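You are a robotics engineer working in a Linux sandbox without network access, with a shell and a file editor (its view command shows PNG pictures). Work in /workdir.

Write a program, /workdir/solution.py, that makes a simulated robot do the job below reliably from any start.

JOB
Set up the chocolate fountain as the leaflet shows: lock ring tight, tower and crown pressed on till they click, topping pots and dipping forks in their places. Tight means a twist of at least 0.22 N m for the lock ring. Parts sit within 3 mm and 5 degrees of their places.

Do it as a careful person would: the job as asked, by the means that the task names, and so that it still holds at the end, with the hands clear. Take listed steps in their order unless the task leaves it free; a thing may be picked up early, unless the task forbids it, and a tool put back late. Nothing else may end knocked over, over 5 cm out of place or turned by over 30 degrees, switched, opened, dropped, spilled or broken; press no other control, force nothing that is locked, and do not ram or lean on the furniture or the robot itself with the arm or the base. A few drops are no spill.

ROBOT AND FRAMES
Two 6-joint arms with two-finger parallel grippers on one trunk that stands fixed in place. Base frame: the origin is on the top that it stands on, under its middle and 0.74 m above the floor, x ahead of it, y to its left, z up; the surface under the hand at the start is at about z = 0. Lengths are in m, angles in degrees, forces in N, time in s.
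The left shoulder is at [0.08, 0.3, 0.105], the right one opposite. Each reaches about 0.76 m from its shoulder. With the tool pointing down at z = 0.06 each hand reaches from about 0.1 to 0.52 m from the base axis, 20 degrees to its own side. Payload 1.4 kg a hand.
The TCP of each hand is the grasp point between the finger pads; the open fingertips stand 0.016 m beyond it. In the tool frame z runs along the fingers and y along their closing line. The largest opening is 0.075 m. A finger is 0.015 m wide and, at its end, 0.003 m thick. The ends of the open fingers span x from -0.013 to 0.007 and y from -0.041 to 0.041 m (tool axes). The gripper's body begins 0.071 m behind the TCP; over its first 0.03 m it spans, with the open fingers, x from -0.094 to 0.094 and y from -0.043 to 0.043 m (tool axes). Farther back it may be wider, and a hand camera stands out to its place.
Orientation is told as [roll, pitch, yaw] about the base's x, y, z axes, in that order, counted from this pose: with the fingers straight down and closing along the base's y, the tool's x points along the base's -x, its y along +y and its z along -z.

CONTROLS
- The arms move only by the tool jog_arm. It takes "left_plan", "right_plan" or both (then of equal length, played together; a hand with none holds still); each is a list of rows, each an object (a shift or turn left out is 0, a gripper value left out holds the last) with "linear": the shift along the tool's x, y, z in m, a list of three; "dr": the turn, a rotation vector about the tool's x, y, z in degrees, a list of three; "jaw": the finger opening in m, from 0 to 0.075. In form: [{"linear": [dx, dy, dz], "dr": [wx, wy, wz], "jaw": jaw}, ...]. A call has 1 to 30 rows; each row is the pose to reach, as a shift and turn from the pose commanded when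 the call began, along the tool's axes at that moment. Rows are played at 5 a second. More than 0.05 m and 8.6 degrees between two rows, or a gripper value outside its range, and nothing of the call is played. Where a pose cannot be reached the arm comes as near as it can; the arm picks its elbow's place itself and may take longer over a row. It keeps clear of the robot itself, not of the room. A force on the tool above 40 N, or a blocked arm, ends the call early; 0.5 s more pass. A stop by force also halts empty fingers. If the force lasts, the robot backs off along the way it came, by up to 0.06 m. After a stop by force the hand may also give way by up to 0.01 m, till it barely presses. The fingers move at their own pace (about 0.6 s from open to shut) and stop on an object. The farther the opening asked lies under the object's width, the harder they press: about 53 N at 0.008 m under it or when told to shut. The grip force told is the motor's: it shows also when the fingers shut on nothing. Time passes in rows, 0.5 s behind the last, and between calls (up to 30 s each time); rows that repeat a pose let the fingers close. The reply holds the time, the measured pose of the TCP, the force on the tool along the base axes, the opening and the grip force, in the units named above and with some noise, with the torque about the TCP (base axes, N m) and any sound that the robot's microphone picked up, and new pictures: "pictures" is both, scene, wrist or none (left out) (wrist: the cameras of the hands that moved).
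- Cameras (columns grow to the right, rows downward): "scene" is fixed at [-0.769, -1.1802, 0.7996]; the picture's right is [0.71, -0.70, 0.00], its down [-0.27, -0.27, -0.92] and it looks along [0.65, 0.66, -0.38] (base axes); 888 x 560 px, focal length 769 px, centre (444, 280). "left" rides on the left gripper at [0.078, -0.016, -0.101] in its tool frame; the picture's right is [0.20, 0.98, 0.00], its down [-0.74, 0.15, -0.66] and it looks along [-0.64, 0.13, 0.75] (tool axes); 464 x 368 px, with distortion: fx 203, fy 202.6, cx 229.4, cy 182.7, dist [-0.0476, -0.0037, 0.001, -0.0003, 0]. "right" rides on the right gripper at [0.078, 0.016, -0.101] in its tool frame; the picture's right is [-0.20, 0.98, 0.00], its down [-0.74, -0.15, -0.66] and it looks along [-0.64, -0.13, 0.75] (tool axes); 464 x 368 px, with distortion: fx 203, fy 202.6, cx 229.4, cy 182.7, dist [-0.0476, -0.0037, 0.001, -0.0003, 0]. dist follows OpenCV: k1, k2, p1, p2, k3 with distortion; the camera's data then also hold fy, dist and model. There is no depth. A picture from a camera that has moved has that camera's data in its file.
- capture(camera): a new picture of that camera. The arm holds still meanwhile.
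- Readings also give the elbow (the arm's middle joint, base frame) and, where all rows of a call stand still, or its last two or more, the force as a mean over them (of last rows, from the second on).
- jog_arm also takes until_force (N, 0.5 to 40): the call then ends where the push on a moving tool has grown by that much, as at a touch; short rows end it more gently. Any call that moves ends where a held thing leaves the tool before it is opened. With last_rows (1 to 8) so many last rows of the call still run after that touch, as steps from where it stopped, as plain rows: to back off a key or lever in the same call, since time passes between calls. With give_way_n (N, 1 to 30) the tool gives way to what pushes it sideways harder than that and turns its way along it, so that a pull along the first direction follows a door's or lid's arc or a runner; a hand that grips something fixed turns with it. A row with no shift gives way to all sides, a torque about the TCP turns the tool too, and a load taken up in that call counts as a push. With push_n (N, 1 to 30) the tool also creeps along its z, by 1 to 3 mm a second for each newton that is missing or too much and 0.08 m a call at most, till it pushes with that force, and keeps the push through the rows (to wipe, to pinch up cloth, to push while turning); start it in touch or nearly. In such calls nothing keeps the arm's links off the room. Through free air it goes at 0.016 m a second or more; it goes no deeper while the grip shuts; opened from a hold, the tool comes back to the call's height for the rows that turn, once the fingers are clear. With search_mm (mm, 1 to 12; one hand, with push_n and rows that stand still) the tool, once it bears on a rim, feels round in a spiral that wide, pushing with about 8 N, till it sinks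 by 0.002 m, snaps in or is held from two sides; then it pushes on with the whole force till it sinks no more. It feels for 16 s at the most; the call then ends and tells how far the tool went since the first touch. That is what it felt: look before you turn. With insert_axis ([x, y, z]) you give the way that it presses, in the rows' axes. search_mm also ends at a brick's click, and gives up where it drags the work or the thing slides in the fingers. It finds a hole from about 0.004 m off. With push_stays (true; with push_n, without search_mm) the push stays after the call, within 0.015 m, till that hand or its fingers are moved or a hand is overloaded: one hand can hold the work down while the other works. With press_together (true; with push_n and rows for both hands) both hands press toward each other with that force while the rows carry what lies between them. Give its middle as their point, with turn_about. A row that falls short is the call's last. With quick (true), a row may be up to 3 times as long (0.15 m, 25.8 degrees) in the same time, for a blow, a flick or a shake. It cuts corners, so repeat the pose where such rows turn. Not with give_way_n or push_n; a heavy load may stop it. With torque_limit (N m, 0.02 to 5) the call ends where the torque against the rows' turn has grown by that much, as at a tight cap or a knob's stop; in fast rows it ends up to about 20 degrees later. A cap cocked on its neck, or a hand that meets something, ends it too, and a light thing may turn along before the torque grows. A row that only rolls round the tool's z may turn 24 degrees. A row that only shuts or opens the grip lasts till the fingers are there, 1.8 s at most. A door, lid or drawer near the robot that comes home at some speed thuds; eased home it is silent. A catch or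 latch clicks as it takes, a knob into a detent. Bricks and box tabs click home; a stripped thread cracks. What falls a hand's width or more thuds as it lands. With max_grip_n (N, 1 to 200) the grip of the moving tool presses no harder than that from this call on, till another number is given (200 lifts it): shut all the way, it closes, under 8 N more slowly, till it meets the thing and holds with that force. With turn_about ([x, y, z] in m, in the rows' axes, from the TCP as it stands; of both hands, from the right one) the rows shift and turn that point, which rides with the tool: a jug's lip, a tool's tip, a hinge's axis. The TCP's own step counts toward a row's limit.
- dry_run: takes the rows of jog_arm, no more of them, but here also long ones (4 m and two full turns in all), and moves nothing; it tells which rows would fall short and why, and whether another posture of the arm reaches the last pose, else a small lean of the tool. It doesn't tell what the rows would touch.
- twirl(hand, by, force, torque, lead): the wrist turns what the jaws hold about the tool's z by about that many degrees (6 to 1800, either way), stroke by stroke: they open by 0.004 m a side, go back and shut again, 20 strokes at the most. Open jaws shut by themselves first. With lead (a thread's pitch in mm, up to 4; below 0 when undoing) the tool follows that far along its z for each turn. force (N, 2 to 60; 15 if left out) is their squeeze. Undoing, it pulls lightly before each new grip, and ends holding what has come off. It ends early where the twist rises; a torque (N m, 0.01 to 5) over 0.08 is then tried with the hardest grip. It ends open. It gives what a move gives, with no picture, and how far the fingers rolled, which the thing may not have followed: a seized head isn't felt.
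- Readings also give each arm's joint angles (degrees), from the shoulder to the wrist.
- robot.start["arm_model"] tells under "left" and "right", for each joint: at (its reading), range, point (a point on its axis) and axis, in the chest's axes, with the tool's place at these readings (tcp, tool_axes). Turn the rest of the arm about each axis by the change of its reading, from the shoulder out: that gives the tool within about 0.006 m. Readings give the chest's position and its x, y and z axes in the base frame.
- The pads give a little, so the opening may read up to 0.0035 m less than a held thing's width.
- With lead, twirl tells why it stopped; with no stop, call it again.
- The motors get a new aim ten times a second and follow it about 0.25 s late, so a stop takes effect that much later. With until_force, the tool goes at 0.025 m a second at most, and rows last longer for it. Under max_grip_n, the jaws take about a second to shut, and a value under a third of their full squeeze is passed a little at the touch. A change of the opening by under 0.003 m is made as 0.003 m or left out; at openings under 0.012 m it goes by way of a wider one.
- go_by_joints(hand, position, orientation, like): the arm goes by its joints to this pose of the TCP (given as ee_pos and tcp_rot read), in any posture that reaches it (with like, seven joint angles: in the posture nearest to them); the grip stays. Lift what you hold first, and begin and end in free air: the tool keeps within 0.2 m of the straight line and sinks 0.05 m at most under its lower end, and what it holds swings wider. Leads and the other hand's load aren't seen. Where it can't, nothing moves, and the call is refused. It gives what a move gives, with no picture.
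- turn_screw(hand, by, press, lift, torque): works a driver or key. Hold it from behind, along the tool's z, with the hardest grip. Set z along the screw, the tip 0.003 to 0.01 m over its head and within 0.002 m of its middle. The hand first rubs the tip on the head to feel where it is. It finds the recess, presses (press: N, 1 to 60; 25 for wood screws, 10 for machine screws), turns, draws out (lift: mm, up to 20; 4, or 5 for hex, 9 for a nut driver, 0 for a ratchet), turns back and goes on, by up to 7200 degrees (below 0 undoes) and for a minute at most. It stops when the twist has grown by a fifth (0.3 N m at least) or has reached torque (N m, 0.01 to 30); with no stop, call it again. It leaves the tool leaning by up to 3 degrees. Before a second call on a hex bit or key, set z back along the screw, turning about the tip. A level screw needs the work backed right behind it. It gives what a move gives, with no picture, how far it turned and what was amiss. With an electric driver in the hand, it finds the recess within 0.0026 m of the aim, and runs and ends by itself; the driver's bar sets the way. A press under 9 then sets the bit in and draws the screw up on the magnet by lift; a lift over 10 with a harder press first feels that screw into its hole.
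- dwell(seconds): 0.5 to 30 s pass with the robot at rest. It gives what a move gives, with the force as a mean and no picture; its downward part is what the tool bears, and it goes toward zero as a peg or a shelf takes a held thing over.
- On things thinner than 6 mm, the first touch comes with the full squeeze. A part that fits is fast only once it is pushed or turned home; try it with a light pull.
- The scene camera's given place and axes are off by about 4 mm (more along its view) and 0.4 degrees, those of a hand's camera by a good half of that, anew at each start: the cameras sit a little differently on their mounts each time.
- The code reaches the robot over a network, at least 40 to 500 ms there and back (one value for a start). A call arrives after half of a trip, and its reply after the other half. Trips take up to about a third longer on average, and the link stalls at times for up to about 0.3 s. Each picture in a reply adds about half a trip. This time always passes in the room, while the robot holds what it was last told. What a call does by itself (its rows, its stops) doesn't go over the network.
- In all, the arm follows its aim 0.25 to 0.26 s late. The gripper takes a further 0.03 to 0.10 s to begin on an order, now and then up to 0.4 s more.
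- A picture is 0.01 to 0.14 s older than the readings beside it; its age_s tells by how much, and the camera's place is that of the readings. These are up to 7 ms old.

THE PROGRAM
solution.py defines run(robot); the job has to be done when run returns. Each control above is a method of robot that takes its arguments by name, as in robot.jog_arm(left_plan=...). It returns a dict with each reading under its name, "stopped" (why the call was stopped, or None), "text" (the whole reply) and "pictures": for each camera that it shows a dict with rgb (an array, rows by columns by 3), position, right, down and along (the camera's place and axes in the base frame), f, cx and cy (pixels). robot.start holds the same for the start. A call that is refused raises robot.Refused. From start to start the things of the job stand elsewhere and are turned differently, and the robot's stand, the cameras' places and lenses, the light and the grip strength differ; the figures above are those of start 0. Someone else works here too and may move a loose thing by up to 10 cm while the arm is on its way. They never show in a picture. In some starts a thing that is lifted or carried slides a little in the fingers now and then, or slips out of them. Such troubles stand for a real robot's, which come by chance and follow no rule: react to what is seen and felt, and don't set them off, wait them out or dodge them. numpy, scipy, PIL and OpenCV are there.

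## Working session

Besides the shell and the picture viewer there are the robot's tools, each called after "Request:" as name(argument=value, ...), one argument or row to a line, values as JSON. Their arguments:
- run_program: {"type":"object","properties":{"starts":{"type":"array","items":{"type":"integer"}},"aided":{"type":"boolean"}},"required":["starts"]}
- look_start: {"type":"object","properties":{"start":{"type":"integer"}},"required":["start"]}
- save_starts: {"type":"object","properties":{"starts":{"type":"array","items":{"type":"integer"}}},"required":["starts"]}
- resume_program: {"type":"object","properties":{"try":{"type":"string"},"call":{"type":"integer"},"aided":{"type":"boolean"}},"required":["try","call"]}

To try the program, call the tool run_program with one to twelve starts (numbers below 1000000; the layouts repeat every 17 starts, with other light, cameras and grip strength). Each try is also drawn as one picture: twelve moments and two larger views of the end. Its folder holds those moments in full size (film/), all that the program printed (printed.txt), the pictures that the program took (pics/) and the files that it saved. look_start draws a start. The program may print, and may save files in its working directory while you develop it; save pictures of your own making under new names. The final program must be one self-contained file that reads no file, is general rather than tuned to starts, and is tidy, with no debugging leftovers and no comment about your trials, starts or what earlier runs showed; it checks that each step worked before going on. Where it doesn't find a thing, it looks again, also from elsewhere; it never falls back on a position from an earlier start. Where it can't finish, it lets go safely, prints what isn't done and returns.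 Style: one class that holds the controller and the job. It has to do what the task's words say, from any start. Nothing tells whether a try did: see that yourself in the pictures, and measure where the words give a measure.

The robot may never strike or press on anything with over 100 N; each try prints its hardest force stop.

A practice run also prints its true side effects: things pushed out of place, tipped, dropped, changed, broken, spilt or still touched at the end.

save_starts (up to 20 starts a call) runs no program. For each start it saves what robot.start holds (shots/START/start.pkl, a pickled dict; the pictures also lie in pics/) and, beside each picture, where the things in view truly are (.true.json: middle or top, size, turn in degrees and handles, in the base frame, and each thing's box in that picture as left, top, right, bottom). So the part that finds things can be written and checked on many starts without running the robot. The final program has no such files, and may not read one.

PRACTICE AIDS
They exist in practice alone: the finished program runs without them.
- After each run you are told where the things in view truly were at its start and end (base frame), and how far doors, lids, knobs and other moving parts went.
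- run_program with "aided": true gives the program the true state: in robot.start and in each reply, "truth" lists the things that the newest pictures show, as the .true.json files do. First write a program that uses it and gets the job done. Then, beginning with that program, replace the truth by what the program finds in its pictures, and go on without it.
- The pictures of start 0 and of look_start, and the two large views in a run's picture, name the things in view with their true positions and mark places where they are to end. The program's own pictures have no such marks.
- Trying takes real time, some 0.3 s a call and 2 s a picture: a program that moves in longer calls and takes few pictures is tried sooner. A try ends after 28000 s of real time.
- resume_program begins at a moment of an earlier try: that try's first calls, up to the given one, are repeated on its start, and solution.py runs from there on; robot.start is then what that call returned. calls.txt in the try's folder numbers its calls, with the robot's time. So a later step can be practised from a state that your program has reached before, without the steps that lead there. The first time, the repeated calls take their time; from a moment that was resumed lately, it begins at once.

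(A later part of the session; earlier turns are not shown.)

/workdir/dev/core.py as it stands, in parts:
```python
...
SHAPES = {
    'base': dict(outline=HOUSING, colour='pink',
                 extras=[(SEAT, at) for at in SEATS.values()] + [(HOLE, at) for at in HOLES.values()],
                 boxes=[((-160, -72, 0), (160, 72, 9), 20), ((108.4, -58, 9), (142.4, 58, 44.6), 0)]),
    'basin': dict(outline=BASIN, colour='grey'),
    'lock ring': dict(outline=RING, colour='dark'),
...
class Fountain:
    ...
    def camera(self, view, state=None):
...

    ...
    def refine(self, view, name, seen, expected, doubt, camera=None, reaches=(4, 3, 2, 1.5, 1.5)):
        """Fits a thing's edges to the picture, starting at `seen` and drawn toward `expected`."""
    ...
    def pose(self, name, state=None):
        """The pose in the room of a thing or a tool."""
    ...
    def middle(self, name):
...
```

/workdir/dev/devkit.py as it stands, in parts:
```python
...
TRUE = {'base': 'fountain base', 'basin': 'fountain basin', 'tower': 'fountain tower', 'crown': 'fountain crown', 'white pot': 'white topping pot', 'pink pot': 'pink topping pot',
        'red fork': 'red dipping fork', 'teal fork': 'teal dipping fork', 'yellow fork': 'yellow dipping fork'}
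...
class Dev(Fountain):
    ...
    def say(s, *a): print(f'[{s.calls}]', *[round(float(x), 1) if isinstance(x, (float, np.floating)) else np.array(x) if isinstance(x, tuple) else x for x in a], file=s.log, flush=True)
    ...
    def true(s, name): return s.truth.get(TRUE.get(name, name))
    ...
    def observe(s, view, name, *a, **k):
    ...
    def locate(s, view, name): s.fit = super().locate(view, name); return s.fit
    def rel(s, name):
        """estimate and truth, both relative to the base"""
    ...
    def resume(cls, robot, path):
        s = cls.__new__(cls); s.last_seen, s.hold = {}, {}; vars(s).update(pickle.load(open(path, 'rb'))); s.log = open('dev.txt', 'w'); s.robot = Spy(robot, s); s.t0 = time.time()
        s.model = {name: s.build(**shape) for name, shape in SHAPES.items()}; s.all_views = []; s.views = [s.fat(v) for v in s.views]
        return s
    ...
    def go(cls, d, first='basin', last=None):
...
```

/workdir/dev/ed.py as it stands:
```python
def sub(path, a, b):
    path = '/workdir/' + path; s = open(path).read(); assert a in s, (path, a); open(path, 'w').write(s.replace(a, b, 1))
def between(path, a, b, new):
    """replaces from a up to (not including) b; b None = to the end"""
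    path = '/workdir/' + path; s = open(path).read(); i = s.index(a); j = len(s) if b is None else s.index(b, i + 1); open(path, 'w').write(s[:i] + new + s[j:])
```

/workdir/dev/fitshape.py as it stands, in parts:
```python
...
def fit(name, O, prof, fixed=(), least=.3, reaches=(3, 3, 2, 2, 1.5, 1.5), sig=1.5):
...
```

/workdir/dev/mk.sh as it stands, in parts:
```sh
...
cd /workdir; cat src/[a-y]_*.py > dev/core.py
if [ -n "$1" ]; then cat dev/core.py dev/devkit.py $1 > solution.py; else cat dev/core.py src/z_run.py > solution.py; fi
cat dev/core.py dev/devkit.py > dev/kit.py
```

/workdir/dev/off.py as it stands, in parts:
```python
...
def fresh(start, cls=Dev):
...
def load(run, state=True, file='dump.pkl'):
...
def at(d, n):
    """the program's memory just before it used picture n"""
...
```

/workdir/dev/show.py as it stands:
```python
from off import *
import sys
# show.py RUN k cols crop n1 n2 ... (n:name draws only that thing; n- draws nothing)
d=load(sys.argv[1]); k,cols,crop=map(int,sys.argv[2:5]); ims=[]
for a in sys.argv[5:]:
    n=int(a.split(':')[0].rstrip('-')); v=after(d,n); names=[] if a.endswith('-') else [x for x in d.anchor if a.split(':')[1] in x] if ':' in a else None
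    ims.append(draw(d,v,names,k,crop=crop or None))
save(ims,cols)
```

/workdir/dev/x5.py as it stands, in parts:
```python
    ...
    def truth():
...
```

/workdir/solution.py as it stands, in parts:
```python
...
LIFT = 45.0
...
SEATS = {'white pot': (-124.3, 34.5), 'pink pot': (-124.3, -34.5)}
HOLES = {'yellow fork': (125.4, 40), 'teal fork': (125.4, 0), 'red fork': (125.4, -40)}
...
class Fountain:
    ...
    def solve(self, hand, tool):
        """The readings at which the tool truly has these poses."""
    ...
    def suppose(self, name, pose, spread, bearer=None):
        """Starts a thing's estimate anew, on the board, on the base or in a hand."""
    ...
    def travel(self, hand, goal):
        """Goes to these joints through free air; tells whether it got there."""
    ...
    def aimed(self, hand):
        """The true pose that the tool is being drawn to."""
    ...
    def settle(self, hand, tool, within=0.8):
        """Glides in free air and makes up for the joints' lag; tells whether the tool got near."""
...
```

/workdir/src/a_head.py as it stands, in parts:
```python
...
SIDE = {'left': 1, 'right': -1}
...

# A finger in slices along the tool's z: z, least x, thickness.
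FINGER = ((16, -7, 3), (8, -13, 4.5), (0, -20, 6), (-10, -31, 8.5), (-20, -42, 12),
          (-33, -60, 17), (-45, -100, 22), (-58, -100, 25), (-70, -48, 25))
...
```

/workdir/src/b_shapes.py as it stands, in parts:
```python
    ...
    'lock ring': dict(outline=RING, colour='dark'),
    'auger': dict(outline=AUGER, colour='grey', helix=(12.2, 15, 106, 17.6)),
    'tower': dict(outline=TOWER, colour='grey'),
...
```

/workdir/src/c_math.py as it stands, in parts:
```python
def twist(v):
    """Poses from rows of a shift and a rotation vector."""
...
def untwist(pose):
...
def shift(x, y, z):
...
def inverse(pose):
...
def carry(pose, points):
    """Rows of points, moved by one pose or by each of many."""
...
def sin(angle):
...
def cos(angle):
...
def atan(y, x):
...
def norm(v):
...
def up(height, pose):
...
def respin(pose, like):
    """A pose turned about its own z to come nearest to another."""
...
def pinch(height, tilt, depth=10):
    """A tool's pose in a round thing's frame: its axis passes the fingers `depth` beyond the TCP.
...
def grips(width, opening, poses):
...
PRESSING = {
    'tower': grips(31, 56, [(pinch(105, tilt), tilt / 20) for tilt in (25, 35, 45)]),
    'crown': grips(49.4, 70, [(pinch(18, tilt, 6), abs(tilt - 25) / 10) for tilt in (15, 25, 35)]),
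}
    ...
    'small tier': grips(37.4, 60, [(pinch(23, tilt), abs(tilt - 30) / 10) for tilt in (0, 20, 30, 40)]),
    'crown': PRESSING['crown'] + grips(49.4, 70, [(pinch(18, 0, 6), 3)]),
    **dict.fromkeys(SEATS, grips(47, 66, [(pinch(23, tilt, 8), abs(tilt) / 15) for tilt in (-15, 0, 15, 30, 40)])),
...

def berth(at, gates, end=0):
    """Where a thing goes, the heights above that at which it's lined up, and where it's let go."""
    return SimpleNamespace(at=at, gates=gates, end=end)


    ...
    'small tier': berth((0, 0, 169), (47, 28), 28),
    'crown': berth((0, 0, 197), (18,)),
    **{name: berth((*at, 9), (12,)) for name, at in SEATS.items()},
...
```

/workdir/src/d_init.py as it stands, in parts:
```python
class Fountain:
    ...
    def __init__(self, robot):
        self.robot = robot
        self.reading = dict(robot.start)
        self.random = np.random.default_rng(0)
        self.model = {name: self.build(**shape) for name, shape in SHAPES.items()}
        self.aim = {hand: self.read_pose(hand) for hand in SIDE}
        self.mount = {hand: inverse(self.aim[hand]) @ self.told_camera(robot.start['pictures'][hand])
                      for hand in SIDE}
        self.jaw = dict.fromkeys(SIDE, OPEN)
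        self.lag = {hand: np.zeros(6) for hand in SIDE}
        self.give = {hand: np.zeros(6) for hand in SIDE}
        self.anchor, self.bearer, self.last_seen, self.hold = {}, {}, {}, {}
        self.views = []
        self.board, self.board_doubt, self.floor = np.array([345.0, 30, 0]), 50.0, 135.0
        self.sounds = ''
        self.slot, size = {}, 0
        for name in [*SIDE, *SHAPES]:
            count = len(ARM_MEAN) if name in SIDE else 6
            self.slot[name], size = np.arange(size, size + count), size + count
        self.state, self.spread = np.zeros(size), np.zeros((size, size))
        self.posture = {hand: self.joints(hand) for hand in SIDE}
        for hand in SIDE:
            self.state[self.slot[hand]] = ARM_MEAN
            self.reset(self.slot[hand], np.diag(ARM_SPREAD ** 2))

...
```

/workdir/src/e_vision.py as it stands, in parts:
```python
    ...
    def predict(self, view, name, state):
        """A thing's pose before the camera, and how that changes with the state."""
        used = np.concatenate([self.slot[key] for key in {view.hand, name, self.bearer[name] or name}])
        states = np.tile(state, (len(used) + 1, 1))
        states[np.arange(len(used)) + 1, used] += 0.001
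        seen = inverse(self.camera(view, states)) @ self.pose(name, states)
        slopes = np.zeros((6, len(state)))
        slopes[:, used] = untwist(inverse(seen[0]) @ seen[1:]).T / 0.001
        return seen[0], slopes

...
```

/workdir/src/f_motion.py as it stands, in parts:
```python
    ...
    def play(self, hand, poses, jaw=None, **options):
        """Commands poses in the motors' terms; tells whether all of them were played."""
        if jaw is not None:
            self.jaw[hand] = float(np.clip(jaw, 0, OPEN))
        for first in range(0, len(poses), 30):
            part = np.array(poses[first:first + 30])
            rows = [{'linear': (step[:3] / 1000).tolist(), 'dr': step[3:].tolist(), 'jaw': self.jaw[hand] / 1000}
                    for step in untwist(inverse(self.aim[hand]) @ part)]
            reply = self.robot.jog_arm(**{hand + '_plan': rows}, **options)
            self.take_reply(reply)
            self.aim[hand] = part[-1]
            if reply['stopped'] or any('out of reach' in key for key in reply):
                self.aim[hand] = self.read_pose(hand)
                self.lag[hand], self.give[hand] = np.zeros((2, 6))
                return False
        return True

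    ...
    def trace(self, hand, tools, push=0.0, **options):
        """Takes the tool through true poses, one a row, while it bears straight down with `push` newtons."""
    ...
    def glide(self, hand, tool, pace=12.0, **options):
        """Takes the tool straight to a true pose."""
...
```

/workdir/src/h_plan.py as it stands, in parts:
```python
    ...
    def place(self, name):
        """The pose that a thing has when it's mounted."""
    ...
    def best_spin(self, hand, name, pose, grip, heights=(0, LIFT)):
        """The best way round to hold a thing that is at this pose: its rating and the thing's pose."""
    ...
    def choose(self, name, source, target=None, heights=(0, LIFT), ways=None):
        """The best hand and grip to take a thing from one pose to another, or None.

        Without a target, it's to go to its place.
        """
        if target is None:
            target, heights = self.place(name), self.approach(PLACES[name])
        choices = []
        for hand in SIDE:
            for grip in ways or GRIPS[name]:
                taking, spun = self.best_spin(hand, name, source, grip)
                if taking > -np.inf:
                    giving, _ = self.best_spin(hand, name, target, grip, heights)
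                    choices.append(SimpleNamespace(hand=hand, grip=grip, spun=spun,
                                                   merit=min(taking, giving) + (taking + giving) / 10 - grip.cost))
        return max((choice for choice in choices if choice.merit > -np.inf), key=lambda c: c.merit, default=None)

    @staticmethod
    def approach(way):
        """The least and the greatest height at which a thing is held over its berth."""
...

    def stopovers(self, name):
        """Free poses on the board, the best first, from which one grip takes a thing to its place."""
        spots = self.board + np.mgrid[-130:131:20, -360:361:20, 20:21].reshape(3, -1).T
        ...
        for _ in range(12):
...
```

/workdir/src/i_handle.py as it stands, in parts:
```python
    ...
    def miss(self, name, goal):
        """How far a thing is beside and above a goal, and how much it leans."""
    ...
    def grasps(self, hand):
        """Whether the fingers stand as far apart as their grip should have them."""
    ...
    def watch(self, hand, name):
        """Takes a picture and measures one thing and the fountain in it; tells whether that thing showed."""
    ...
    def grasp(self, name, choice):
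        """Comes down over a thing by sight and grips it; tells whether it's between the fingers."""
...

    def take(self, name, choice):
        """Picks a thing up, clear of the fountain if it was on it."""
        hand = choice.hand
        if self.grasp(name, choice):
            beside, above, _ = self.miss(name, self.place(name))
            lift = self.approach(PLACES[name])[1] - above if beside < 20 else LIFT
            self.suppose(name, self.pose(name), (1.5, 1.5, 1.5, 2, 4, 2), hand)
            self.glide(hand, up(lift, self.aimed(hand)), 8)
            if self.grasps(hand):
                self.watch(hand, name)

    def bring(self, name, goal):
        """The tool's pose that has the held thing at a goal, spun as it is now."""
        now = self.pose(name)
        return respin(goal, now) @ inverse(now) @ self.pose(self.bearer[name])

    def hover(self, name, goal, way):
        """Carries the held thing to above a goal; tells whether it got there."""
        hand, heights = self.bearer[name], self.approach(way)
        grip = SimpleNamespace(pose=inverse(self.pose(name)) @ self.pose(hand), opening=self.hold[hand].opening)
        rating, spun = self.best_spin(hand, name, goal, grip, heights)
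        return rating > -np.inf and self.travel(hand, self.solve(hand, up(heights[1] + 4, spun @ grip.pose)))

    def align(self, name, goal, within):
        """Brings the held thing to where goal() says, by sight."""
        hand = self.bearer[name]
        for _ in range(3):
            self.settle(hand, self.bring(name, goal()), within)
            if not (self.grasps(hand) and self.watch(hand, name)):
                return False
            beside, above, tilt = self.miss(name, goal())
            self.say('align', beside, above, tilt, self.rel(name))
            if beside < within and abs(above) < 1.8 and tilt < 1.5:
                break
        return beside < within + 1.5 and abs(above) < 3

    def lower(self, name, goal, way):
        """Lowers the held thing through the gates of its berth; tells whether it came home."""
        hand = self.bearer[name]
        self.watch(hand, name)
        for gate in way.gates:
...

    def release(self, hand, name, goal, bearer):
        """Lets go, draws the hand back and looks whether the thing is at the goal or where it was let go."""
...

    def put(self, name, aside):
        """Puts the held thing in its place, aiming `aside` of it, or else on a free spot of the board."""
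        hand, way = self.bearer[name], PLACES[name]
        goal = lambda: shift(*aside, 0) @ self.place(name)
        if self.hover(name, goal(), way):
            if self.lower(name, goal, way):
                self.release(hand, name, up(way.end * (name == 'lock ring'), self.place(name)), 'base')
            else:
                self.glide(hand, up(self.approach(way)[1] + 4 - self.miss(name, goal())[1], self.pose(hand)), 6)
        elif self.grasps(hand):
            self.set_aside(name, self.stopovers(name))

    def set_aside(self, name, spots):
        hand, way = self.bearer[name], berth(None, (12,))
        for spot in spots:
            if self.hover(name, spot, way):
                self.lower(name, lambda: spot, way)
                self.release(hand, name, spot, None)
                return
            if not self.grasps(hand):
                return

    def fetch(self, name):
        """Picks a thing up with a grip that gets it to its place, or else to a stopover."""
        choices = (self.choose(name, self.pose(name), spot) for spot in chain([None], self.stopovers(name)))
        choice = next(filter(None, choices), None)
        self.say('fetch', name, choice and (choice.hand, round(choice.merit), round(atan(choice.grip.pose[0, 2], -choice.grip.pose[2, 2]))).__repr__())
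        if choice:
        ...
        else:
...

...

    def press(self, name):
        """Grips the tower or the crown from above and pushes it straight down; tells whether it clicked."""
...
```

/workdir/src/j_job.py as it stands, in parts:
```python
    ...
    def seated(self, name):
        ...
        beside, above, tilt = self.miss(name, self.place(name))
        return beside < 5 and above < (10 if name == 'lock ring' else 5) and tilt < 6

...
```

```bash
cd /workdir/dev; cat > t14.py <<'E'
# apparent scale of each thing: true distance / fitted distance, with the camera from the filter
from off import *
import sys, collections
R = collections.defaultdict(list)
for r in sys.argv[1:]:
    d = load(r); d.quiet = True
    for v in d.all_views:
        if not hasattr(v, 'before') or not v.truth or 'base' not in v.before['anchor']: continue
        at(d, v.n); d.observe(v, 'base'); b = d.true('base')
        off = (d.pose('base')[:3, 3] - 1000 * np.array(b['centre'])) * [1, 1, 0]; cam = d.camera(v)
        for n in list(d.anchor):
            t = v.truth.get(TRUE.get(n, n))
            if not t or n == 'base': continue
            c = 1000 * np.array(t['centre']) + off
            if norm(c - d.middle(n)) > 8 or norm(c - cam[:3, 3]) > 260: continue
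            Z = inverse(cam) @ d.pose(n)
            f = d.refine(v, n, Z, Z, np.diag([3., 3, 3, 2, 2, 2]) ** 2, cam)
            if f.share < 0.5 or f.count < 80: continue
            m = carry(f.seen, d.model[n].middle[None])[0]; tc = carry(inverse(cam), c[None])[0]
            R[n, 'held' if d.bearer[n] in SIDE else 'base' if d.bearer[n] else 'board'].append((100 * (norm(tc) / norm(m) - 1), norm(tc), *(m / norm(m) * norm(tc) - tc)[:2], f.share))
for k in sorted(R):
    a = np.array(R[k]); print(f'{k[0]:12} {k[1]:6} n{len(a):3} scale {np.median(a[:,0]):+.2f}% sd {a[:,0].std():.2f} dist {np.median(a[:,1]):.0f} lat', np.median(a[:, 2:4], 0), f'share {np.median(a[:,4]):.2f}')
E
time python t14.py 016 017 021 022 023 025 029; cat fitshape.py
```

```text
auger        base   n  1 scale -1.27% sd 0.00 dist 175 lat [-0.6  0.4] share 0.66
auger        board  n  2 scale -1.88% sd 0.44 dist 182 lat [-0.3  1.5] share 0.59
auger        held   n  5 scale -0.66% sd 0.30 dist 157 lat [-0.3  1. ] share 0.54
basin        base   n 72 scale +0.31% sd 0.86 dist 208 lat [ 0.6 -0.4] share 0.64
basin        board  n  2 scale +0.53% sd 0.07 dist 202 lat [ 1.1 -0.6] share 0.66
basin        held   n  5 scale +0.81% sd 0.19 dist 181 lat [-0.3 -0.6] share 0.51
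crown        base   n  3 scale +0.78% sd 0.33 dist 149 lat [ 0.  -0.4] share 0.65
crown        board  n  8 scale +1.00% sd 0.42 dist 211 lat [-0.2 -0. ] share 0.74
crown        held   n 17 scale +1.85% sd 0.52 dist 135 lat [ 0.4 -0.3] share 0.74
large tier   base   n  6 scale +0.71% sd 0.31 dist 187 lat [ 0.1 -0.4] share 0.78
large tier   board  n  3 scale -0.75% sd 0.77 dist 153 lat [-0.1 -0.5] share 0.52
large tier   held   n  8 scale +1.14% sd 0.37 dist 139 lat [-0.4 -0.2] share 0.71
lock ring    base   n 16 scale +0.94% sd 0.39 dist 159 lat [-0.4  0.6] share 0.76
lock ring    board  n  2 scale -0.48% sd 0.26 dist 161 lat [0.7 0.3] share 0.67
lock ring    held   n  4 scale -1.01% sd 0.22 dist 135 lat [ 0.4 -1. ] share 0.66
medium tier  base   n  7 scale +0.46% sd 0.16 dist 170 lat [ 0.2 -0.9] share 0.76
medium tier  board  n  5 scale +0.37% sd 0.45 dist 206 lat [-0.8 -0.1] share 0.74
medium tier  held   n  6 scale +1.64% sd 0.82 dist 141 lat [-0.1 -0.8] share 0.67
pink pot     board  n  3 scale -2.15% sd 2.03 dist 202 lat [ 0.1 -1. ] share 0.54
red fork     board  n  3 scale -0.12% sd 0.11 dist 219 lat [-0.7  0.4] share 0.70
small tier   base   n 20 scale +0.12% sd 0.26 dist 155 lat [-0.1 -0.5] share 0.85
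small tier   board  n  5 scale +0.28% sd 0.60 dist 168 lat [-0.9  0.1] share 0.87
small tier   held   n  4 scale +0.98% sd 0.23 dist 144 lat [ 0.4 -1.2] share 0.66
teal fork    board  n  2 scale -0.27% sd 0.21 dist 211 lat [-1.2  0.4] share 0.68
tower        base   n 42 scale -0.52% sd 0.46 dist 139 lat [-0.1 -0.7] share 0.80
tower        board  n  2 scale +0.19% sd 0.37 dist 157 lat [ 0.2 -2.4] share 0.83
tower        held   n  9 scale +1.51% sd 0.33 dist 124 lat [0.1 1.7] share 0.62
yellow fork  board  n  3 scale -0.42% sd 0.17 dist 192 lat [-0.5  0.3] share 0.65
from off import *
import sys, kit
RUNS = ['012_start3', '012_start8', '012_start10']
def gauge(d): return (d.pose('base')[:3, 3] - 1000*np.array(d.true('base')['centre']))*[1, 1, 0]
def collect(name, runs=RUNS, far=270):
    out = []
    for r in runs:
        d = load(r); off = gauge(d); d.absorb = lambda *a: None
        for h in SIDE:
            i = d.slot[h][REST]; d.state[i] = 0; d.reset(i, np.diag(ARM_SPREAD[REST]**2*2))
        if 'tower' in d.anchor and d.true('tower')['tilt'] > 45: del d.anchor['tower']
        for v in d.all_views:
            t = v.truth.get(TRUE.get(name, name))
            if not t: continue
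            c = 1000*np.array(t['centre'])+off; cam = d.camera(v); m = d.model[name].middle
            if norm(c-cam[:3, 3]) > far or not d.pick_pixels(v.free, d.project(v, carry(inverse(cam), c[None])))[0]: continue
            if t['tilt'] > 5 or name == 'auger':
                A = np.arange(0, 360, 5.); P = shift(*c) @ turn('z', A) @ turn('y', t['tilt']) @ shift(*-m); g = np.mgrid[-6:7:2, -6:7:2].reshape(2, -1)
                G = inverse(cam) @ shift(g[0], g[1], 0)[None] @ P[:, None]; sc = np.array([d.score(v, name, x[24], x, 2).max() for x in G]); P = P[sc.argmax()]
                d.suppose(name, P, (3, 3, 1, 2 if t['tilt'] > 5 else .5, 2 if t['tilt'] > 5 else .5, 15 if name == 'auger' else 4))
            elif name != 'base': d.suppose(name, shift(*c[:2], BOARD+5*('fork' in name)), (3, 3, .5, .2, .2, .1))
            f = d.locate(v, name)
            if f is None or f.count < 40: continue
            E, H = d.predict(v, name, d.state); out.append(SimpleNamespace(d=d, v=v, seen=f.seen, E=E, S=H @ d.spread @ H.T, share=f.share, cam=cam))
    return out
def fit(name, O, prof, fixed=(), least=.3, reaches=(3, 3, 2, 2, 1.5, 1.5), sig=1.5):
    prof = np.array(prof, float); keys = [(k, x) for k in (0, 1) for x in np.unique(prof[:, k]) if (k, x) not in fixed and x != 0]
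    M = np.array([[(prof[:, c] == x)*(c == k) for c in (0, 1)] for k, x in keys], float); par = np.zeros(len(keys))
    for reach in reaches:
        cur = prof+np.einsum('p,pcv->vc', par, M); model = Fountain.build(**{**SHAPES[name], 'outline': [tuple(p) for p in cur]})
        A = np.eye(len(keys))/sig**2; b = -par/sig**2; sh = []
        for o in O:
            d, v = o.d, o.v; d.model[name] = model
            f = d.refine(v, name, o.seen, o.E, o.S, o.cam, (reach, reach)); o.seen = f.seen; o.share = f.share; sh.append(f.share)
            if f.share < least: continue
            X, n, off, ok = d.match(v, o.seen, *d.edges(name, o.seen, o.cam), reach); u0 = d.project(v, carry(o.seen, X))
            J = (((d.project(v, carry(o.seen @ twist(.01*np.eye(6)), X))-u0)*n).sum(-1)/.01).T
            r = np.hypot(X[:, 0], X[:, 1]); Dr = ((d.project(v, carry(o.seen, X+.01*X*[1, 1, 0]/r[:, None]))-u0)*n).sum(-1)/.01; Dz = ((d.project(v, carry(o.seen, X+[0, 0, .01]))-u0)*n).sum(-1)/.01
            rz = np.c_[r, X[:, 2]]; st = np.roll(cur, -1, 0)-cur; s = np.clip(((rz[:, None]-cur)*st).sum(-1)/(st*st).sum(-1), 0, 1); dist = norm(rz[:, None]-cur-s[..., None]*st); i = dist.argmin(1); k = np.arange(len(i))
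            Wv = np.zeros((len(i), len(cur))); Wv[k, i] = 1-s[k, i]; Wv[k, (i+1) % len(cur)] += s[k, i]; Wv[dist[k, i] > .15] = 0
            K = (Wv @ M[:, 0].T)*Dr[:, None]+(Wv @ M[:, 1].T)*Dz[:, None]; w = ok/(1+(off/(.3*reach))**2)/.7**2
            pull = np.linalg.inv(o.S+1e-6*np.eye(6)); Hh = np.linalg.inv(J.T @ (J*w[:, None])+pull); C = K.T @ (J*w[:, None]); g = J.T @ (w*off)-pull @ untwist(inverse(o.E) @ o.seen)
            A += K.T @ (K*w[:, None])-C @ Hh @ C.T; b += K.T @ (w*off)-C @ Hh @ g
        par += np.linalg.solve(A, b)
    cur = prof+np.einsum('p,pcv->vc', par, M); sd = np.einsum('p,pcv->vc', np.sqrt(np.diag(np.linalg.inv(A))), M)
    print(name, len(O), 'shares', np.round(sorted(sh), 2)[[0, len(sh)//4, len(sh)//2, -1]], [(float(round(r, 1)), float(round(z, 1))) for r, z in cur]); print('    sd', ' '.join(f'{a:.1f}/{b:.1f}' for a, b in sd))
    return cur
def show(name, O, n=4, crop=340):
    O = sorted(O, key=lambda o: norm(o.seen[:3, 3]))[:2*n:2]
    out = []
    for o in O:
        k = int(np.clip(crop/(2.3*o.d.model[name].extent*203/o.seen[2, 3]), 2, 5)); out.append(draw(o.d, o.v, [name], k, o.seen, crop))
    return out+[out[0]*0]*(n-len(out))
if __name__ == '__main__':
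    ims = []
    for name in sys.argv[1:]:
        O = collect(name); P = np.array(SHAPES[name]['outline'], float); fit(name, O, P, [(1, P[:, 1].max())]); ims += show(name, O)
    save(ims, 4)
real	0m48.845s
user	0m52.467s
sys	0m1.085s
```

```bash
cd /workdir/dev; python show.py 029 3 3 480 "443:crown" "443-" "485" 404 426 "481:crown"
```

```text
Traceback (most recent call last):
  File "/workdir/dev/show.py", line 7, in <module>
    ims.append(draw(d,v,names,k,crop=crop or None))
               ~~~~^^^^^^^^^^^^^^^^^^^^^^^^^^^^^^^
  File "/workdir/dev/off.py", line 47, in draw
    u = np.vstack(U); c = (u.max(0)+u.min(0))/2*k if len(u) else np.array([232, 184])*k; im = cv2.getRectSubPix(im, (crop, crop), tuple(map(float, c)))
ValueError: need at least one array to concatenate
```

View /workdir/v/a.png

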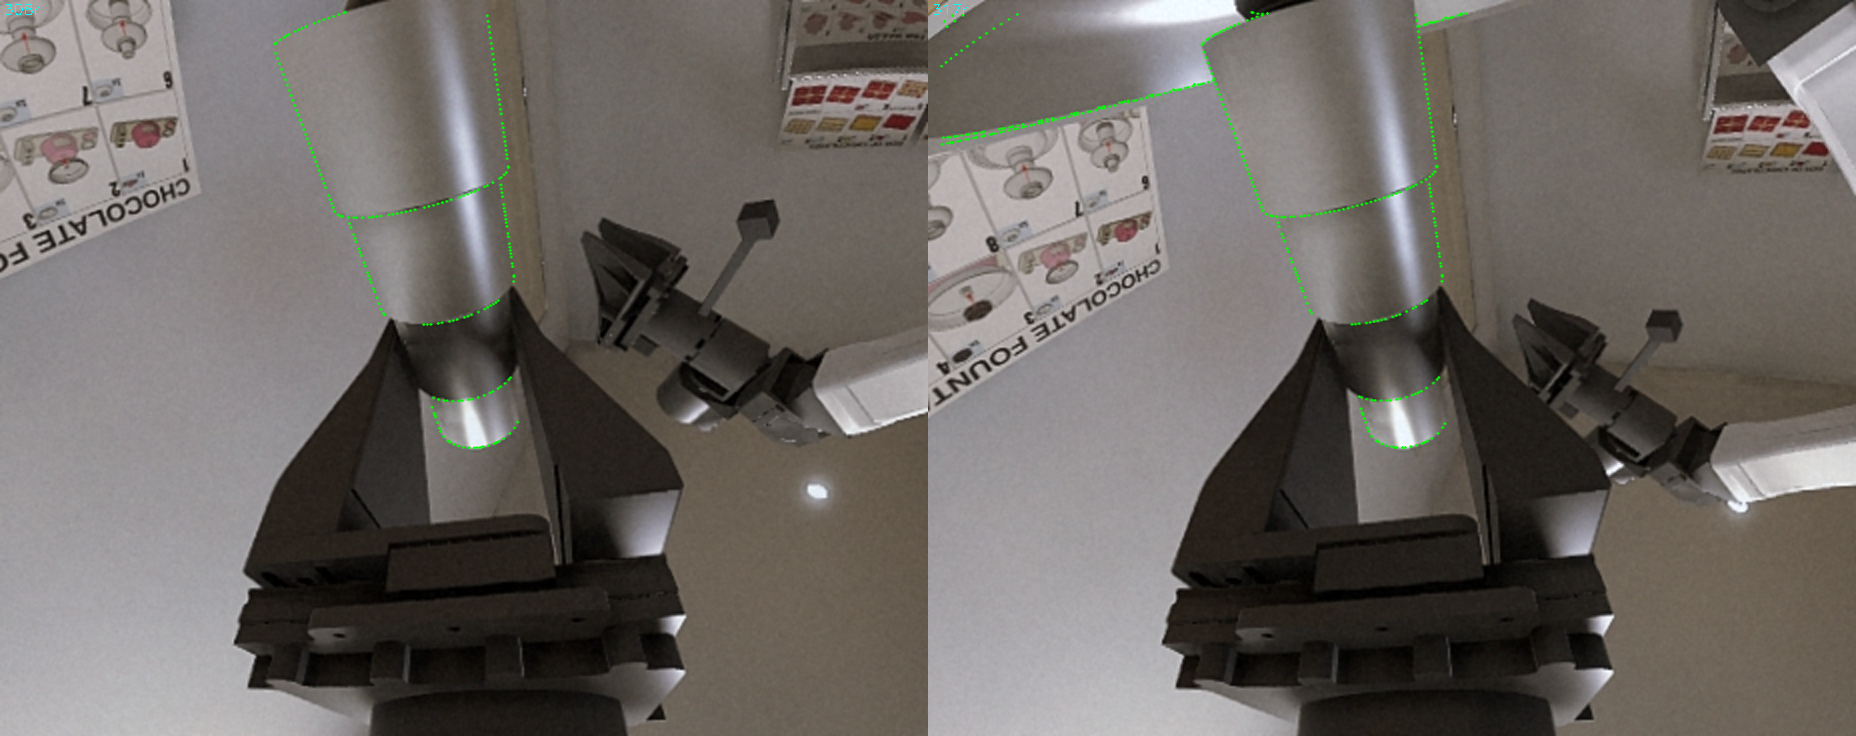

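```bash
cd /workdir/dev; sed -i 's/u = np.vstack(U); c =/u = np.vstack(U + [np.zeros((0, 2))]); c =/' off.py; python show.py 029 3 3 480 "443:crown" "443-" "485" 404 426 "481:crown"
```

```text
(no output)
```

View /workdir/v/a.png

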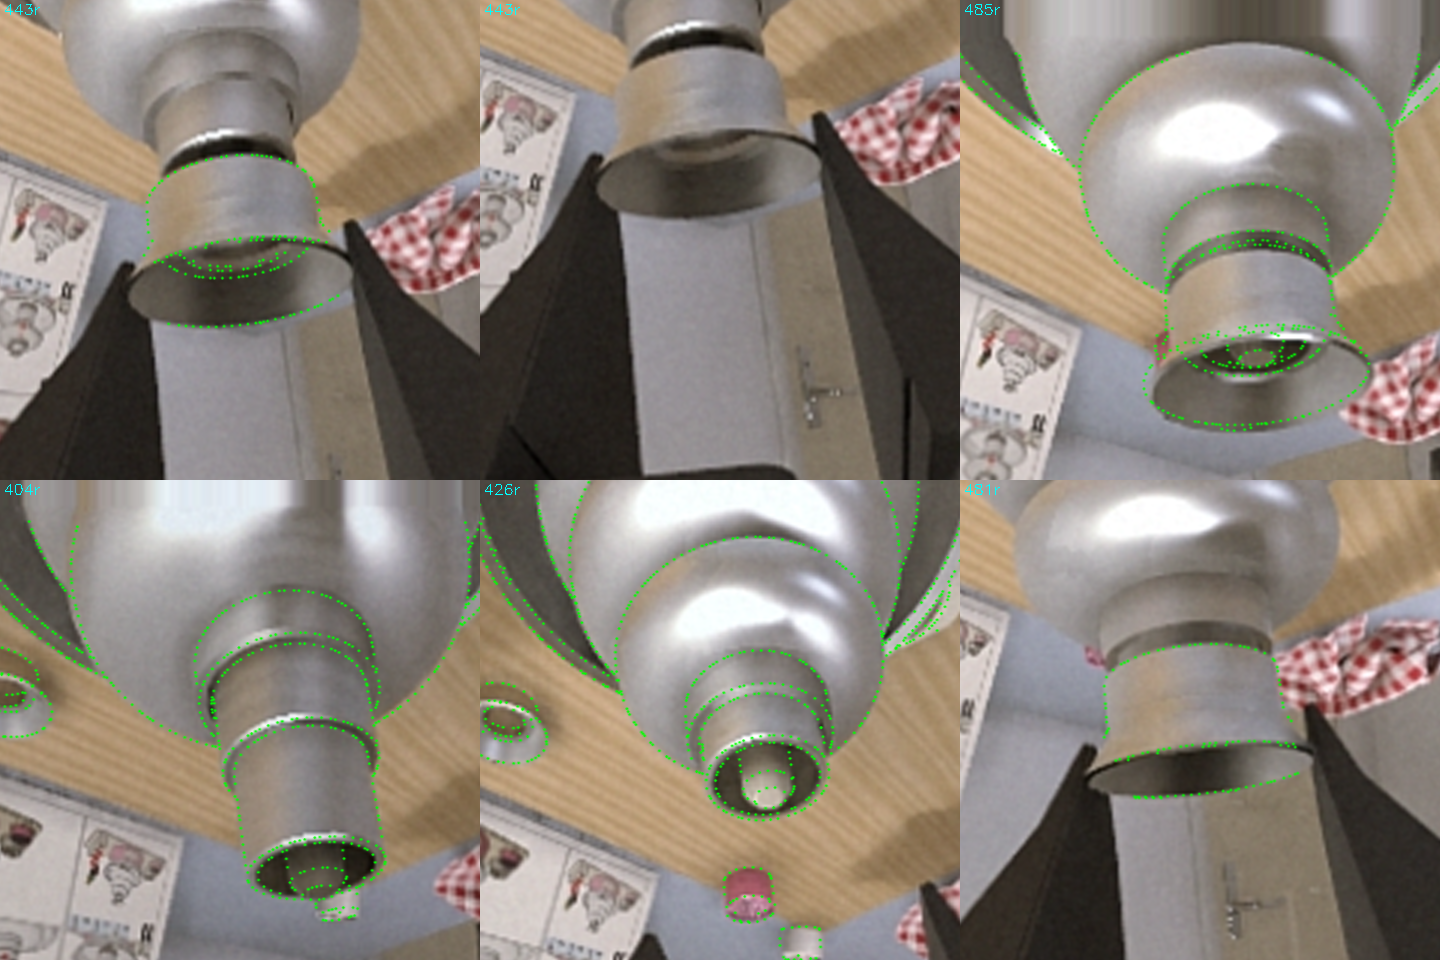

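```bash
cd /workdir/dev; cat > t15.py <<'E'
from off import *
from fitshape import fit
import sys
def collect(name, runs, most=24):
    out = []
    for r in runs:
        d = load(r); d.quiet = True
        for v in d.all_views:
            if not hasattr(v, 'before') or name not in v.before['anchor']: continue
            at(d, v.n); cam = d.camera(v)
            if norm(d.middle(name) - cam[:3, 3]) > 220: continue
            f = d.locate(v, name)
            if f is None or f.share < 0.5 or f.count < 80: continue
            e = fresh(d.robot.start) if False else d
            out.append(SimpleNamespace(d=d, v=v, seen=f.seen, E=f.seen, S=np.diag([4., 4, 4, 2, 2, 5]) ** 2, share=f.share, cam=None if d.bearer[name] != 'base' else 'skip'))
    out = [o for o in out if o.cam is None]
    return out[::max(1, len(out) // most)]
for name, R in (('crown', 25), ('small tier', 36), ('medium tier', 47), ('large tier', 58), ('tower', 23), ('lock ring', 23.5)):
    P = np.array(SHAPES[name]['outline'], float); P[:, 0] *= R / P[:, 0].max()
    O = collect(name, ['017', '022', '025', '029'])
    fit(name, O, P, [(1, P[:, 1].max()), (0, P[:, 0].max())], sig=0.5)
E
time python t15.py
```

```text
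crown 20 shares [0.6 0.8 0.8 0.8] [(16.2, 0.0), (18.6, 0.0), (18.6, 11.6), (25.0, 21.0), (24.9, 21.0), (16.4, 11.3), (12.1, 11.3), (12.1, 11.2), (16.2, 11.2)]
    sd 0.2/0.0 0.1/0.0 0.1/0.2 0.0/0.1 0.2/0.0 0.1/0.1 0.1/0.1 0.1/0.2 0.2/0.2
small tier 7 shares [0.7 0.7 0.7 0.9] [(36.0, 0.0), (35.3, 5.4), (33.8, 8.4), (30.3, 11.7), (26.1, 13.2), (18.6, 14.5), (18.6, 25.0), (15.9, 25.0), (15.9, 13.0)]
    sd 0.0/0.0 0.1/0.3 0.2/0.3 0.4/0.4 0.5/0.5 0.1/0.1 0.1/0.0 0.1/0.0 0.1/0.1
medium tier 11 shares [0.6 0.7 0.7 0.9] [(47.0, 0.0), (46.0, 5.8), (43.6, 9.3), (39.7, 12.5), (33.0, 15.7), (21.1, 16.7), (21.1, 27.0), (18.4, 27.0), (18.4, 14.9)]
    sd 0.0/0.0 0.1/0.3 0.3/0.3 0.4/0.2 0.5/0.2 0.0/0.0 0.0/0.0 0.1/0.0 0.1/0.1
large tier 23 shares [0.7 0.7 0.8 0.8] [(58.0, 0.0), (57.3, 5.5), (54.0, 9.9), (48.2, 13.9), (39.0, 17.2), (23.8, 18.9), (23.8, 29.0), (21.0, 29.0), (21.0, 16.9)]
    sd 0.0/0.0 0.1/0.1 0.2/0.2 0.3/0.2 0.3/0.1 0.1/0.0 0.1/0.0 0.1/0.0 0.1/0.1
tower 10 shares [0.7 0.7 0.7 0.9] [(14.2, 0.0), (23.0, 0.0), (23.0, 34.3), (20.5, 34.3), (20.5, 64.7), (18.1, 64.7), (18.1, 94.6), (15.4, 94.6), (15.4, 120.0), (13.2, 120.0)]
    sd 0.5/0.0 0.0/0.0 0.0/0.0 0.0/0.0 0.0/0.1 0.1/0.1 0.1/0.1 0.1/0.1 0.1/0.0 0.5/0.0
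lock ring 6 shares [0.6 0.6 0.7 0.7] [(8.5, 0.0), (23.5, 0.0), (23.5, 13.2), (12.6, 13.2), (13.1, 17.0), (11.6, 22.0), (8.5, 22.0)]
    sd 0.1/0.0 0.0/0.0 0.0/0.1 0.1/0.1 0.1/0.5 0.1/0.0 0.1/0.0
real	1m12.175s
user	1m9.314s
sys	0m2.608s
```

```bash
cd /workdir; python - <<'E'
import sys; sys.path.insert(0,'dev')
from ed import *
between('src/b_shapes.py', "RING = ", "POT = ", '''RING = [(8.5, 0), (23.5, 0), (23.5, 13), (12.6, 13), (13.1, 17), (11.6, 22), (8.5, 22)]
AUGER = [(0, 0), (6.3, 0), (6.3, 13.5), (4.5, 13.5), (4.5, 106), (6.3, 106), (6.3, 121), (4, 124), (0, 124)]
TOWER = [(14.2, 0), (23, 0), (23, 34.8), (20.5, 34.8), (20.5, 64.9), (18, 64.9), (18, 94.8), (15.5, 94.8),
         (15.5, 120), (13.2, 120)]
LARGE = [(58, 0), (57.2, 5.5), (53.8, 10), (48.3, 13.9), (39, 17.1), (23.7, 18.8), (23.7, 29),
         (20.9, 29), (20.9, 17)]
MEDIUM = [(47, 0), (46, 5.8), (43.6, 9.3), (39.6, 12.5), (33, 15.5), (21.1, 16.7), (21.1, 27),
          (18.4, 27), (18.4, 15)]
SMALL = [(36, 0), (35.3, 5.4), (33.7, 8.4), (30.3, 11.7), (26.1, 13.2), (18.6, 14.5), (18.6, 25),
         (15.9, 25), (15.9, 13)]
CROWN = [(16.2, 0), (18.6, 0), (18.6, 11.5), (25, 20.8), (24.7, 21), (16.4, 11.4), (12.1, 11.4),
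         (12.1, 8), (16.2, 8)]
''')
sub('src/b_shapes.py', "helix=(12.2,", "helix=(12.05,")
sub('src/c_math.py', "'crown': berth((0, 0, 197), (18,))", "'crown': berth((0, 0, 199.3), (13,))")
sub('src/c_math.py', "grips(49.4, 70, [(pinch(18, tilt, 6)", "grips(49, 70, [(pinch(18, tilt, 6)")
sub('src/c_math.py', "grips(49.4, 70, [(pinch(18, 0, 6)", "grips(49, 70, [(pinch(18, 0, 6)")
sub('src/d_init.py', '''        self.state, self.spread = np.zeros(size), np.zeros((size, size))
''', '''        self.scale = {name: size + index for index, name in enumerate(SHAPES)}
        self.state = np.zeros(size + len(SHAPES))
        self.spread = np.diag(np.r_[np.zeros(size + 1), np.full(len(SHAPES) - 1, SCALE_SPREAD ** 2)])
''')
sub('src/a_head.py', "\n# A finger in slices", "SCALE_SPREAD = 0.6  # per cent, of how large a thing looks\n\n# A finger in slices")
sub('src/e_vision.py', '''        used = np.concatenate([self.slot[key] for key in {view.hand, name, self.bearer[name] or name}])
''', '''        used = np.concatenate([self.slot[key] for key in {view.hand, name, self.bearer[name] or name}])
        used = np.append(used, self.scale[name])
''')
sub('src/e_vision.py', '''        slopes = np.zeros((6, len(state)))
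''', '''        seen[:, :3, 3] *= 1 + states[:, self.scale[name], None] / 100
        slopes = np.zeros((6, len(state)))
''')
sub('src/f_motion.py', '''        for first in range(0, len(poses), 30):
            part = np.array(poses[first:first + 30])
''', '''        path = [self.aim[hand]]
        for pose in poses:
            step = untwist(inverse(path[-1]) @ pose)
            count = 1 + int(max(norm(step[:3]) / 48, norm(step[3:]) / 8.3))
            path += list(path[-1] @ twist(np.linspace(0, step, count + 1)[1:]))
        for first in range(1, len(path), 30):
            part = np.array(path[first:first + 30])
''')
between('src/i_handle.py', "    def lower(", "    def release(", '''    def sink(self, name, goal, high, low):
        """Lowers the held thing between two heights over a goal; tells whether it got there."""
        hand = self.bearer[name]
        heights = np.r_[np.arange(high, low, -3.0), low, low]
        self.trace(hand, up(heights, self.bring(name, goal)), np.interp(heights, (low, low + 3), (1.5, 0)))
        self.watch(hand, name)
        self.say('sink', low, self.miss(name, goal), self.reading[hand + '_force'], self.rel(name))
        return self.miss(name, goal)[1] < low + 3

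    def lower(self, name, goal, way):
        """Takes the held thing through the gates of its berth, feeling round at each; tells whether it came home."""
        hand = self.bearer[name]
        self.watch(hand, name)
        ahead = atan(*(self.middle(name) - (self.pose(hand) @ self.mount[hand])[:3, 3])[1::-1])
        aside = np.eye(4)
        for gate in way.gates:
            if not self.align(name, lambda: aside @ up(gate, goal()), 0.9 if gate == way.gates[-1] else 1.4):
                return False
            if gate == way.end:
                return True
            for size, heading in PECKS if gate in way.narrow else ():
                aside = shift(size * cos(ahead + heading), size * sin(ahead + heading), 0)
                if size:
                    self.glide(hand, up(3, self.pose(hand)))
                if self.sink(name, aside @ goal(), gate, max(gate - 11, way.end)):
                    break
                if not self.grasps(hand):
                    return False
        above = self.miss(name, goal())[1]
        if way.end + 2 < above < gate - 5:
            self.sink(name, aside @ goal(), above, way.end)
        return self.miss(name, goal())[1] < way.end + 5.5

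''')
E
grep -n "narrow\|PECKS" src/*.py
```

```text
src/i_handle.py:110:            for size, heading in PECKS if gate in way.narrow else ():
```

```bash
cd /workdir; python - <<'E'
import sys; sys.path.insert(0,'dev')
from ed import *
between('src/c_math.py', "def berth(", None, '''def berth(at, clear, gates, end=0):
    """Where a thing goes, and heights above that: where it's free to go sideways, where it's
    lined up just over each narrow part, and where it's let go."""
    return SimpleNamespace(at=at, clear=clear, gates=gates, end=end)


# The places on the base, in the leaflet's order. A tier slides its last way by itself.
PLACES = {
    'basin': berth((0, 0, 70), 43, (21,)),
    'lock ring': berth((0, 0, 73), 40, (18,), 6),
    'auger': berth((0, 0, 88), 25, (19,)),
    'tower': berth((0, 0, 87), 133, (111, 12)),
    'large tier': berth((0, 0, 105), 116, (64, 33), 33),
    'medium tier': berth((0, 0, 137), 84, (59, 33), 33),
    'small tier': berth((0, 0, 169), 52, (28,), 28),
    'crown': berth((0, 0, 199.3), 22, (12,)),
    **{name: berth((*at, 9), 20, (12,)) for name, at in SEATS.items()},
    **{name: berth((*at, 5), 50, (44,)) for name, at in HOLES.items()},
}
# Where to try a narrow part: how far aside, and at what angle to the camera's line of sight.
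TRIALS = [(0, 0), (1.6, 0), (1.6, 180), (1.6, 90), (1.6, 270), (3.2, 0), (3.2, 180),
          (2.8, 55), (2.8, 235), (2.8, 125), (2.8, 305)]
''')
between('src/h_plan.py', "    @staticmethod\n    def approach", "    def stopovers", "")
sub('src/h_plan.py', "self.place(name), self.approach(PLACES[name])", "self.place(name), (PLACES[name].end, PLACES[name].clear)")
between('src/i_handle.py', "    def take(", "    def release(", '''    def take(self, name, choice):
        """Picks a thing up, clear of the fountain if it was on it."""
        hand, self.sounds = choice.hand, ''
        if self.grasp(name, choice):
            beside, above, _ = self.miss(name, self.place(name))
            self.suppose(name, self.pose(name), (1.5, 1.5, 1.5, 2, 4, 2), hand)
            self.glide(hand, up(PLACES[name].clear - above if beside < 20 else LIFT, self.aimed(hand)), 8)
            if self.grasps(hand):
                self.watch(hand, name)

    def bring(self, name, goal):
        """The tool's pose that has the held thing at a goal, spun as it is now."""
        now = self.pose(name)
        return respin(goal, now) @ inverse(now) @ self.pose(self.bearer[name])

    def hover(self, name, goal, way):
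        """Carries the held thing to above a goal; tells whether it got there."""
        hand = self.bearer[name]
        grip = SimpleNamespace(pose=inverse(self.pose(name)) @ self.pose(hand), opening=self.hold[hand].opening)
        rating, spun = self.best_spin(hand, name, goal, grip, (way.end, way.clear))
        return rating > -np.inf and self.travel(hand, self.solve(hand, up(way.clear + 3, spun @ grip.pose)))

    def align(self, name, goal):
        """Brings the held thing to where goal() says, by sight; tells whether it got there."""
        hand = self.bearer[name]
        for _ in range(3):
            self.settle(hand, self.bring(name, goal()))
            if not (self.grasps(hand) and self.watch(hand, name)):
                return False
            beside, above, tilt = self.miss(name, goal())
            self.say('align', beside, above, tilt, self.rel(name))
            if beside < 1.1 and abs(above) < 1.8 and tilt < 1.5:
                break
        return beside < 2.5 and abs(above) < 3

    def sink(self, name, goal, high, low):
        """Lowers the held thing from one height over a goal toward another; tells the height it came to."""
        hand = self.bearer[name]
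        heights = np.r_[high, high, np.arange(high, low, -3.0), low, low]
        self.trace(hand, up(heights, self.bring(name, goal)), 1.5 * (heights == low))
        self.watch(hand, name)
        self.say('sink', low, self.miss(name, goal), self.reading[hand + '_force'], self.rel(name))
        return self.miss(name, goal)[1]

    def pass_gate(self, name, goal, gate, end):
        """Tries a narrow part with light touches round the goal; tells how far aside it went in, or None."""
        hand = self.bearer[name]
        x, y, _ = self.middle(name) - (self.pose(hand) @ self.mount[hand])[:3, 3]
        for size, angle in TRIALS:
            aside = shift(size * cos(atan(y, x) + angle), size * sin(atan(y, x) + angle), 0)
            if self.sink(name, aside @ goal(), gate, max(gate - 11, end)) < gate - 7:
                return aside
            if not self.grasps(hand):
                break
        return None

    def lower(self, name, goal, way):
        """Takes the held thing down through the gates of its berth; tells whether it came home."""
        aside = np.eye(4)
        if not self.watch(self.bearer[name], name):
            return False
        for gate in way.gates:
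            if not self.align(name, lambda: aside @ up(gate, goal())):
                return False
            if gate == way.end:
                return True
            aside = self.pass_gate(name, goal, gate, way.end)
            if aside is None:
                return False
        return gate - 13 < way.end or self.sink(name, aside @ goal(), gate - 11, way.end) < way.end + 5

''')
between('src/i_handle.py', "    def put(", "    def fetch(", '''    def put(self, name, aside):
        """Puts the held thing in its place, aiming `aside` of it, or else on a free spot of the board."""
        hand, way = self.bearer[name], PLACES[name]
        goal = lambda: shift(*aside, 0) @ self.place(name)
        if not self.hover(name, goal(), way):
            self.set_aside(name, self.stopovers(name))
        elif self.lower(name, goal, way):
            if any(grip is self.hold[hand] for grip in PRESSING.get(name, ())):
                self.push_home(hand)
            self.release(hand, name, self.place(name), 'base')
        else:
            self.glide(hand, up(way.clear + 3 - self.miss(name, goal())[1], self.pose(hand)), 6)

    def set_aside(self, name, spots):
        """Puts the held thing down on the first of these spots that it can reach."""
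        hand, way = self.bearer[name], berth(None, 25, (10,))
        for spot in spots:
            if not self.grasps(hand):
                return
            if self.hover(name, spot, way):
                self.watch(hand, name)
                self.align(name, lambda: up(10, spot))
                self.sink(name, spot, 10, -2)
                self.release(hand, name, spot, None)
                return

''')
between('src/i_handle.py', "    def press(", None, '''    def clicked(self):
        return self.sounds.rfind('snap') > self.sounds.rfind('pop')

    def push_home(self, hand):
        """Pushes what the fingers hold straight down, harder and harder, till it clicks."""
        tool, push = self.pose(hand), 0
        while push < 32 and not self.clicked():
            if not self.trace(hand, [tool] * 5, push + np.array([2, 4, 6, 8, 8])):
                break
            push += 8
        self.say('pressed', push, self.sounds, self.reading[hand + '_force'], untwist(inverse(tool) @ self.pose(hand)))
        if push:
            self.trace(hand, [tool] * 4, np.linspace(push, 0, 5)[1:])

    def press(self, name):
        """Grips the tower or the crown from above and pushes it home; tells whether it has clicked."""
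        if not self.clicked():
            choice = self.choose(name, self.pose(name), self.pose(name), ways=PRESSING[name])
            if choice and self.grasp(name, choice):
                self.push_home(choice.hand)
                self.release(choice.hand, name, self.place(name), 'base')
        return self.clicked() and name in self.anchor
''')
sub('src/j_job.py', "above < (10 if name == 'lock ring' else 5)", "above < (10 if name == 'lock ring' else 6 if name in PRESSING else 3.5)")
sub('dev/devkit.py', "        s.model = {name: s.build", '''        if not hasattr(s, 'scale'):
            n = len(s.state); s.scale = {k: n + i for i, k in enumerate(SHAPES)}; s.state = np.r_[s.state, np.zeros(len(SHAPES))]
            P = np.diag(np.r_[np.zeros(n + 1), np.full(len(SHAPES) - 1, .36)]); P[:n, :n] = s.spread; s.spread = P
        s.model = {name: s.build''')
E
cat > dev/x6.py <<'E'
def run(robot):
    d = Dev.resume(robot, '/workdir/runs/029_start0/ck_426.pkl')
    Dev.go(d, 'crown')
E
dev/mk.sh dev/x6.py; grep -n "approach" solution.py
```

```text
(no output)
```

Request:
resume_program(
  try="029_start0",
  call=426,
  aided=true,
)

```text
start 0: the program ran to its end; ended at 2150 s after 613 calls; force stops 0; side effects: none; picture: runs/030_start0/film.png
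truly, at the start (base frame, m): fountain base middle [0.227, 0.022, 0.06], turned -105.0 degrees; fountain basin middle [0.277, 0.324, 0.023], turned 47.0 degrees; auger middle [0.41, -0.105, 0.07], turned -90.0 degrees; large tier middle [0.295, -0.225, 0.023], turned -90.0 degrees; medium tier middle [0.34, -0.346, 0.022], turned -90.0 degrees; small tier middle [0.405, -0.267, 0.021], turned -90.0 degrees; pink topping pot middle [0.483, 0.308, 0.024], turned -54.0 degrees; white topping pot middle [0.523, 0.441, 0.022], turned 40.0 degrees; red dipping fork middle [0.482, -0.372, 0.066], turned -90.0 degrees; teal dipping fork middle [0.482, -0.288, 0.066], turned -90.0 degrees; yellow dipping fork middle [0.482, -0.33, 0.066], turned -90.0 degrees; lock ring middle [0.47, 0.173, 0.019], turned -101.0 degrees; fountain tower middle [0.458, -0.152, 0.029], turned 97.0 degrees; fountain crown middle [0.438, 0.049, 0.019], turned 37.0 degrees; fork holder middle [0.482, -0.33, 0.023], turned 0.0 degrees; pink t-shirt middle [0.316, -0.529, 0.032], its own corners (two of the hem, then the upper outer ends) [[0.32, -0.608, 0.001], [0.312, -0.536, 0.001], [0.414, -0.48, 0.001], [0.239, -0.584, 0.001]], the middle of its top edge [0.338, -0.445, 0.005], 20% lying open
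truly, at the end (base frame, m): fountain base middle [0.227, 0.022, 0.06], turned -105.0 degrees; fountain basin middle [0.228, 0.023, 0.093], turned -25.0 degrees; large tier middle [0.227, 0.022, 0.128], turned -46.0 degrees; medium tier middle [0.227, 0.021, 0.159], turned 51.0 degrees; small tier middle [0.227, 0.023, 0.19], turned -35.0 degrees; pink topping pot middle [0.227, 0.15, 0.034], turned -139.0 degrees; white topping pot middle [0.293, 0.131, 0.034], turned -78.0 degrees; red dipping fork middle [0.482, -0.372, 0.066], turned -90.0 degrees; teal dipping fork middle [0.482, -0.288, 0.066], turned -90.0 degrees; yellow dipping fork middle [0.24, -0.131, 0.06], turned 45.0 degrees; lock ring middle [0.227, 0.022, 0.092], turned -152.0 degrees; fountain crown middle [0.227, 0.022, 0.218], turned 47.0 degrees; leaflet middle [0.627, 0.03, 0.133], turned -90.0 degrees; fountain board middle [0.345, 0.03, 0.012], turned -90.0 degrees; fork holder middle [0.482, -0.33, 0.023], turned 0.0 degrees; red checked napkin middle [0.343, 0.563, 0.02], its own corners [[0.238, 0.586, 0.001], [0.293, 0.512, 0.001], [0.304, 0.483, 0.001], [0.455, 0.633, 0.001]], 26% lying open
```

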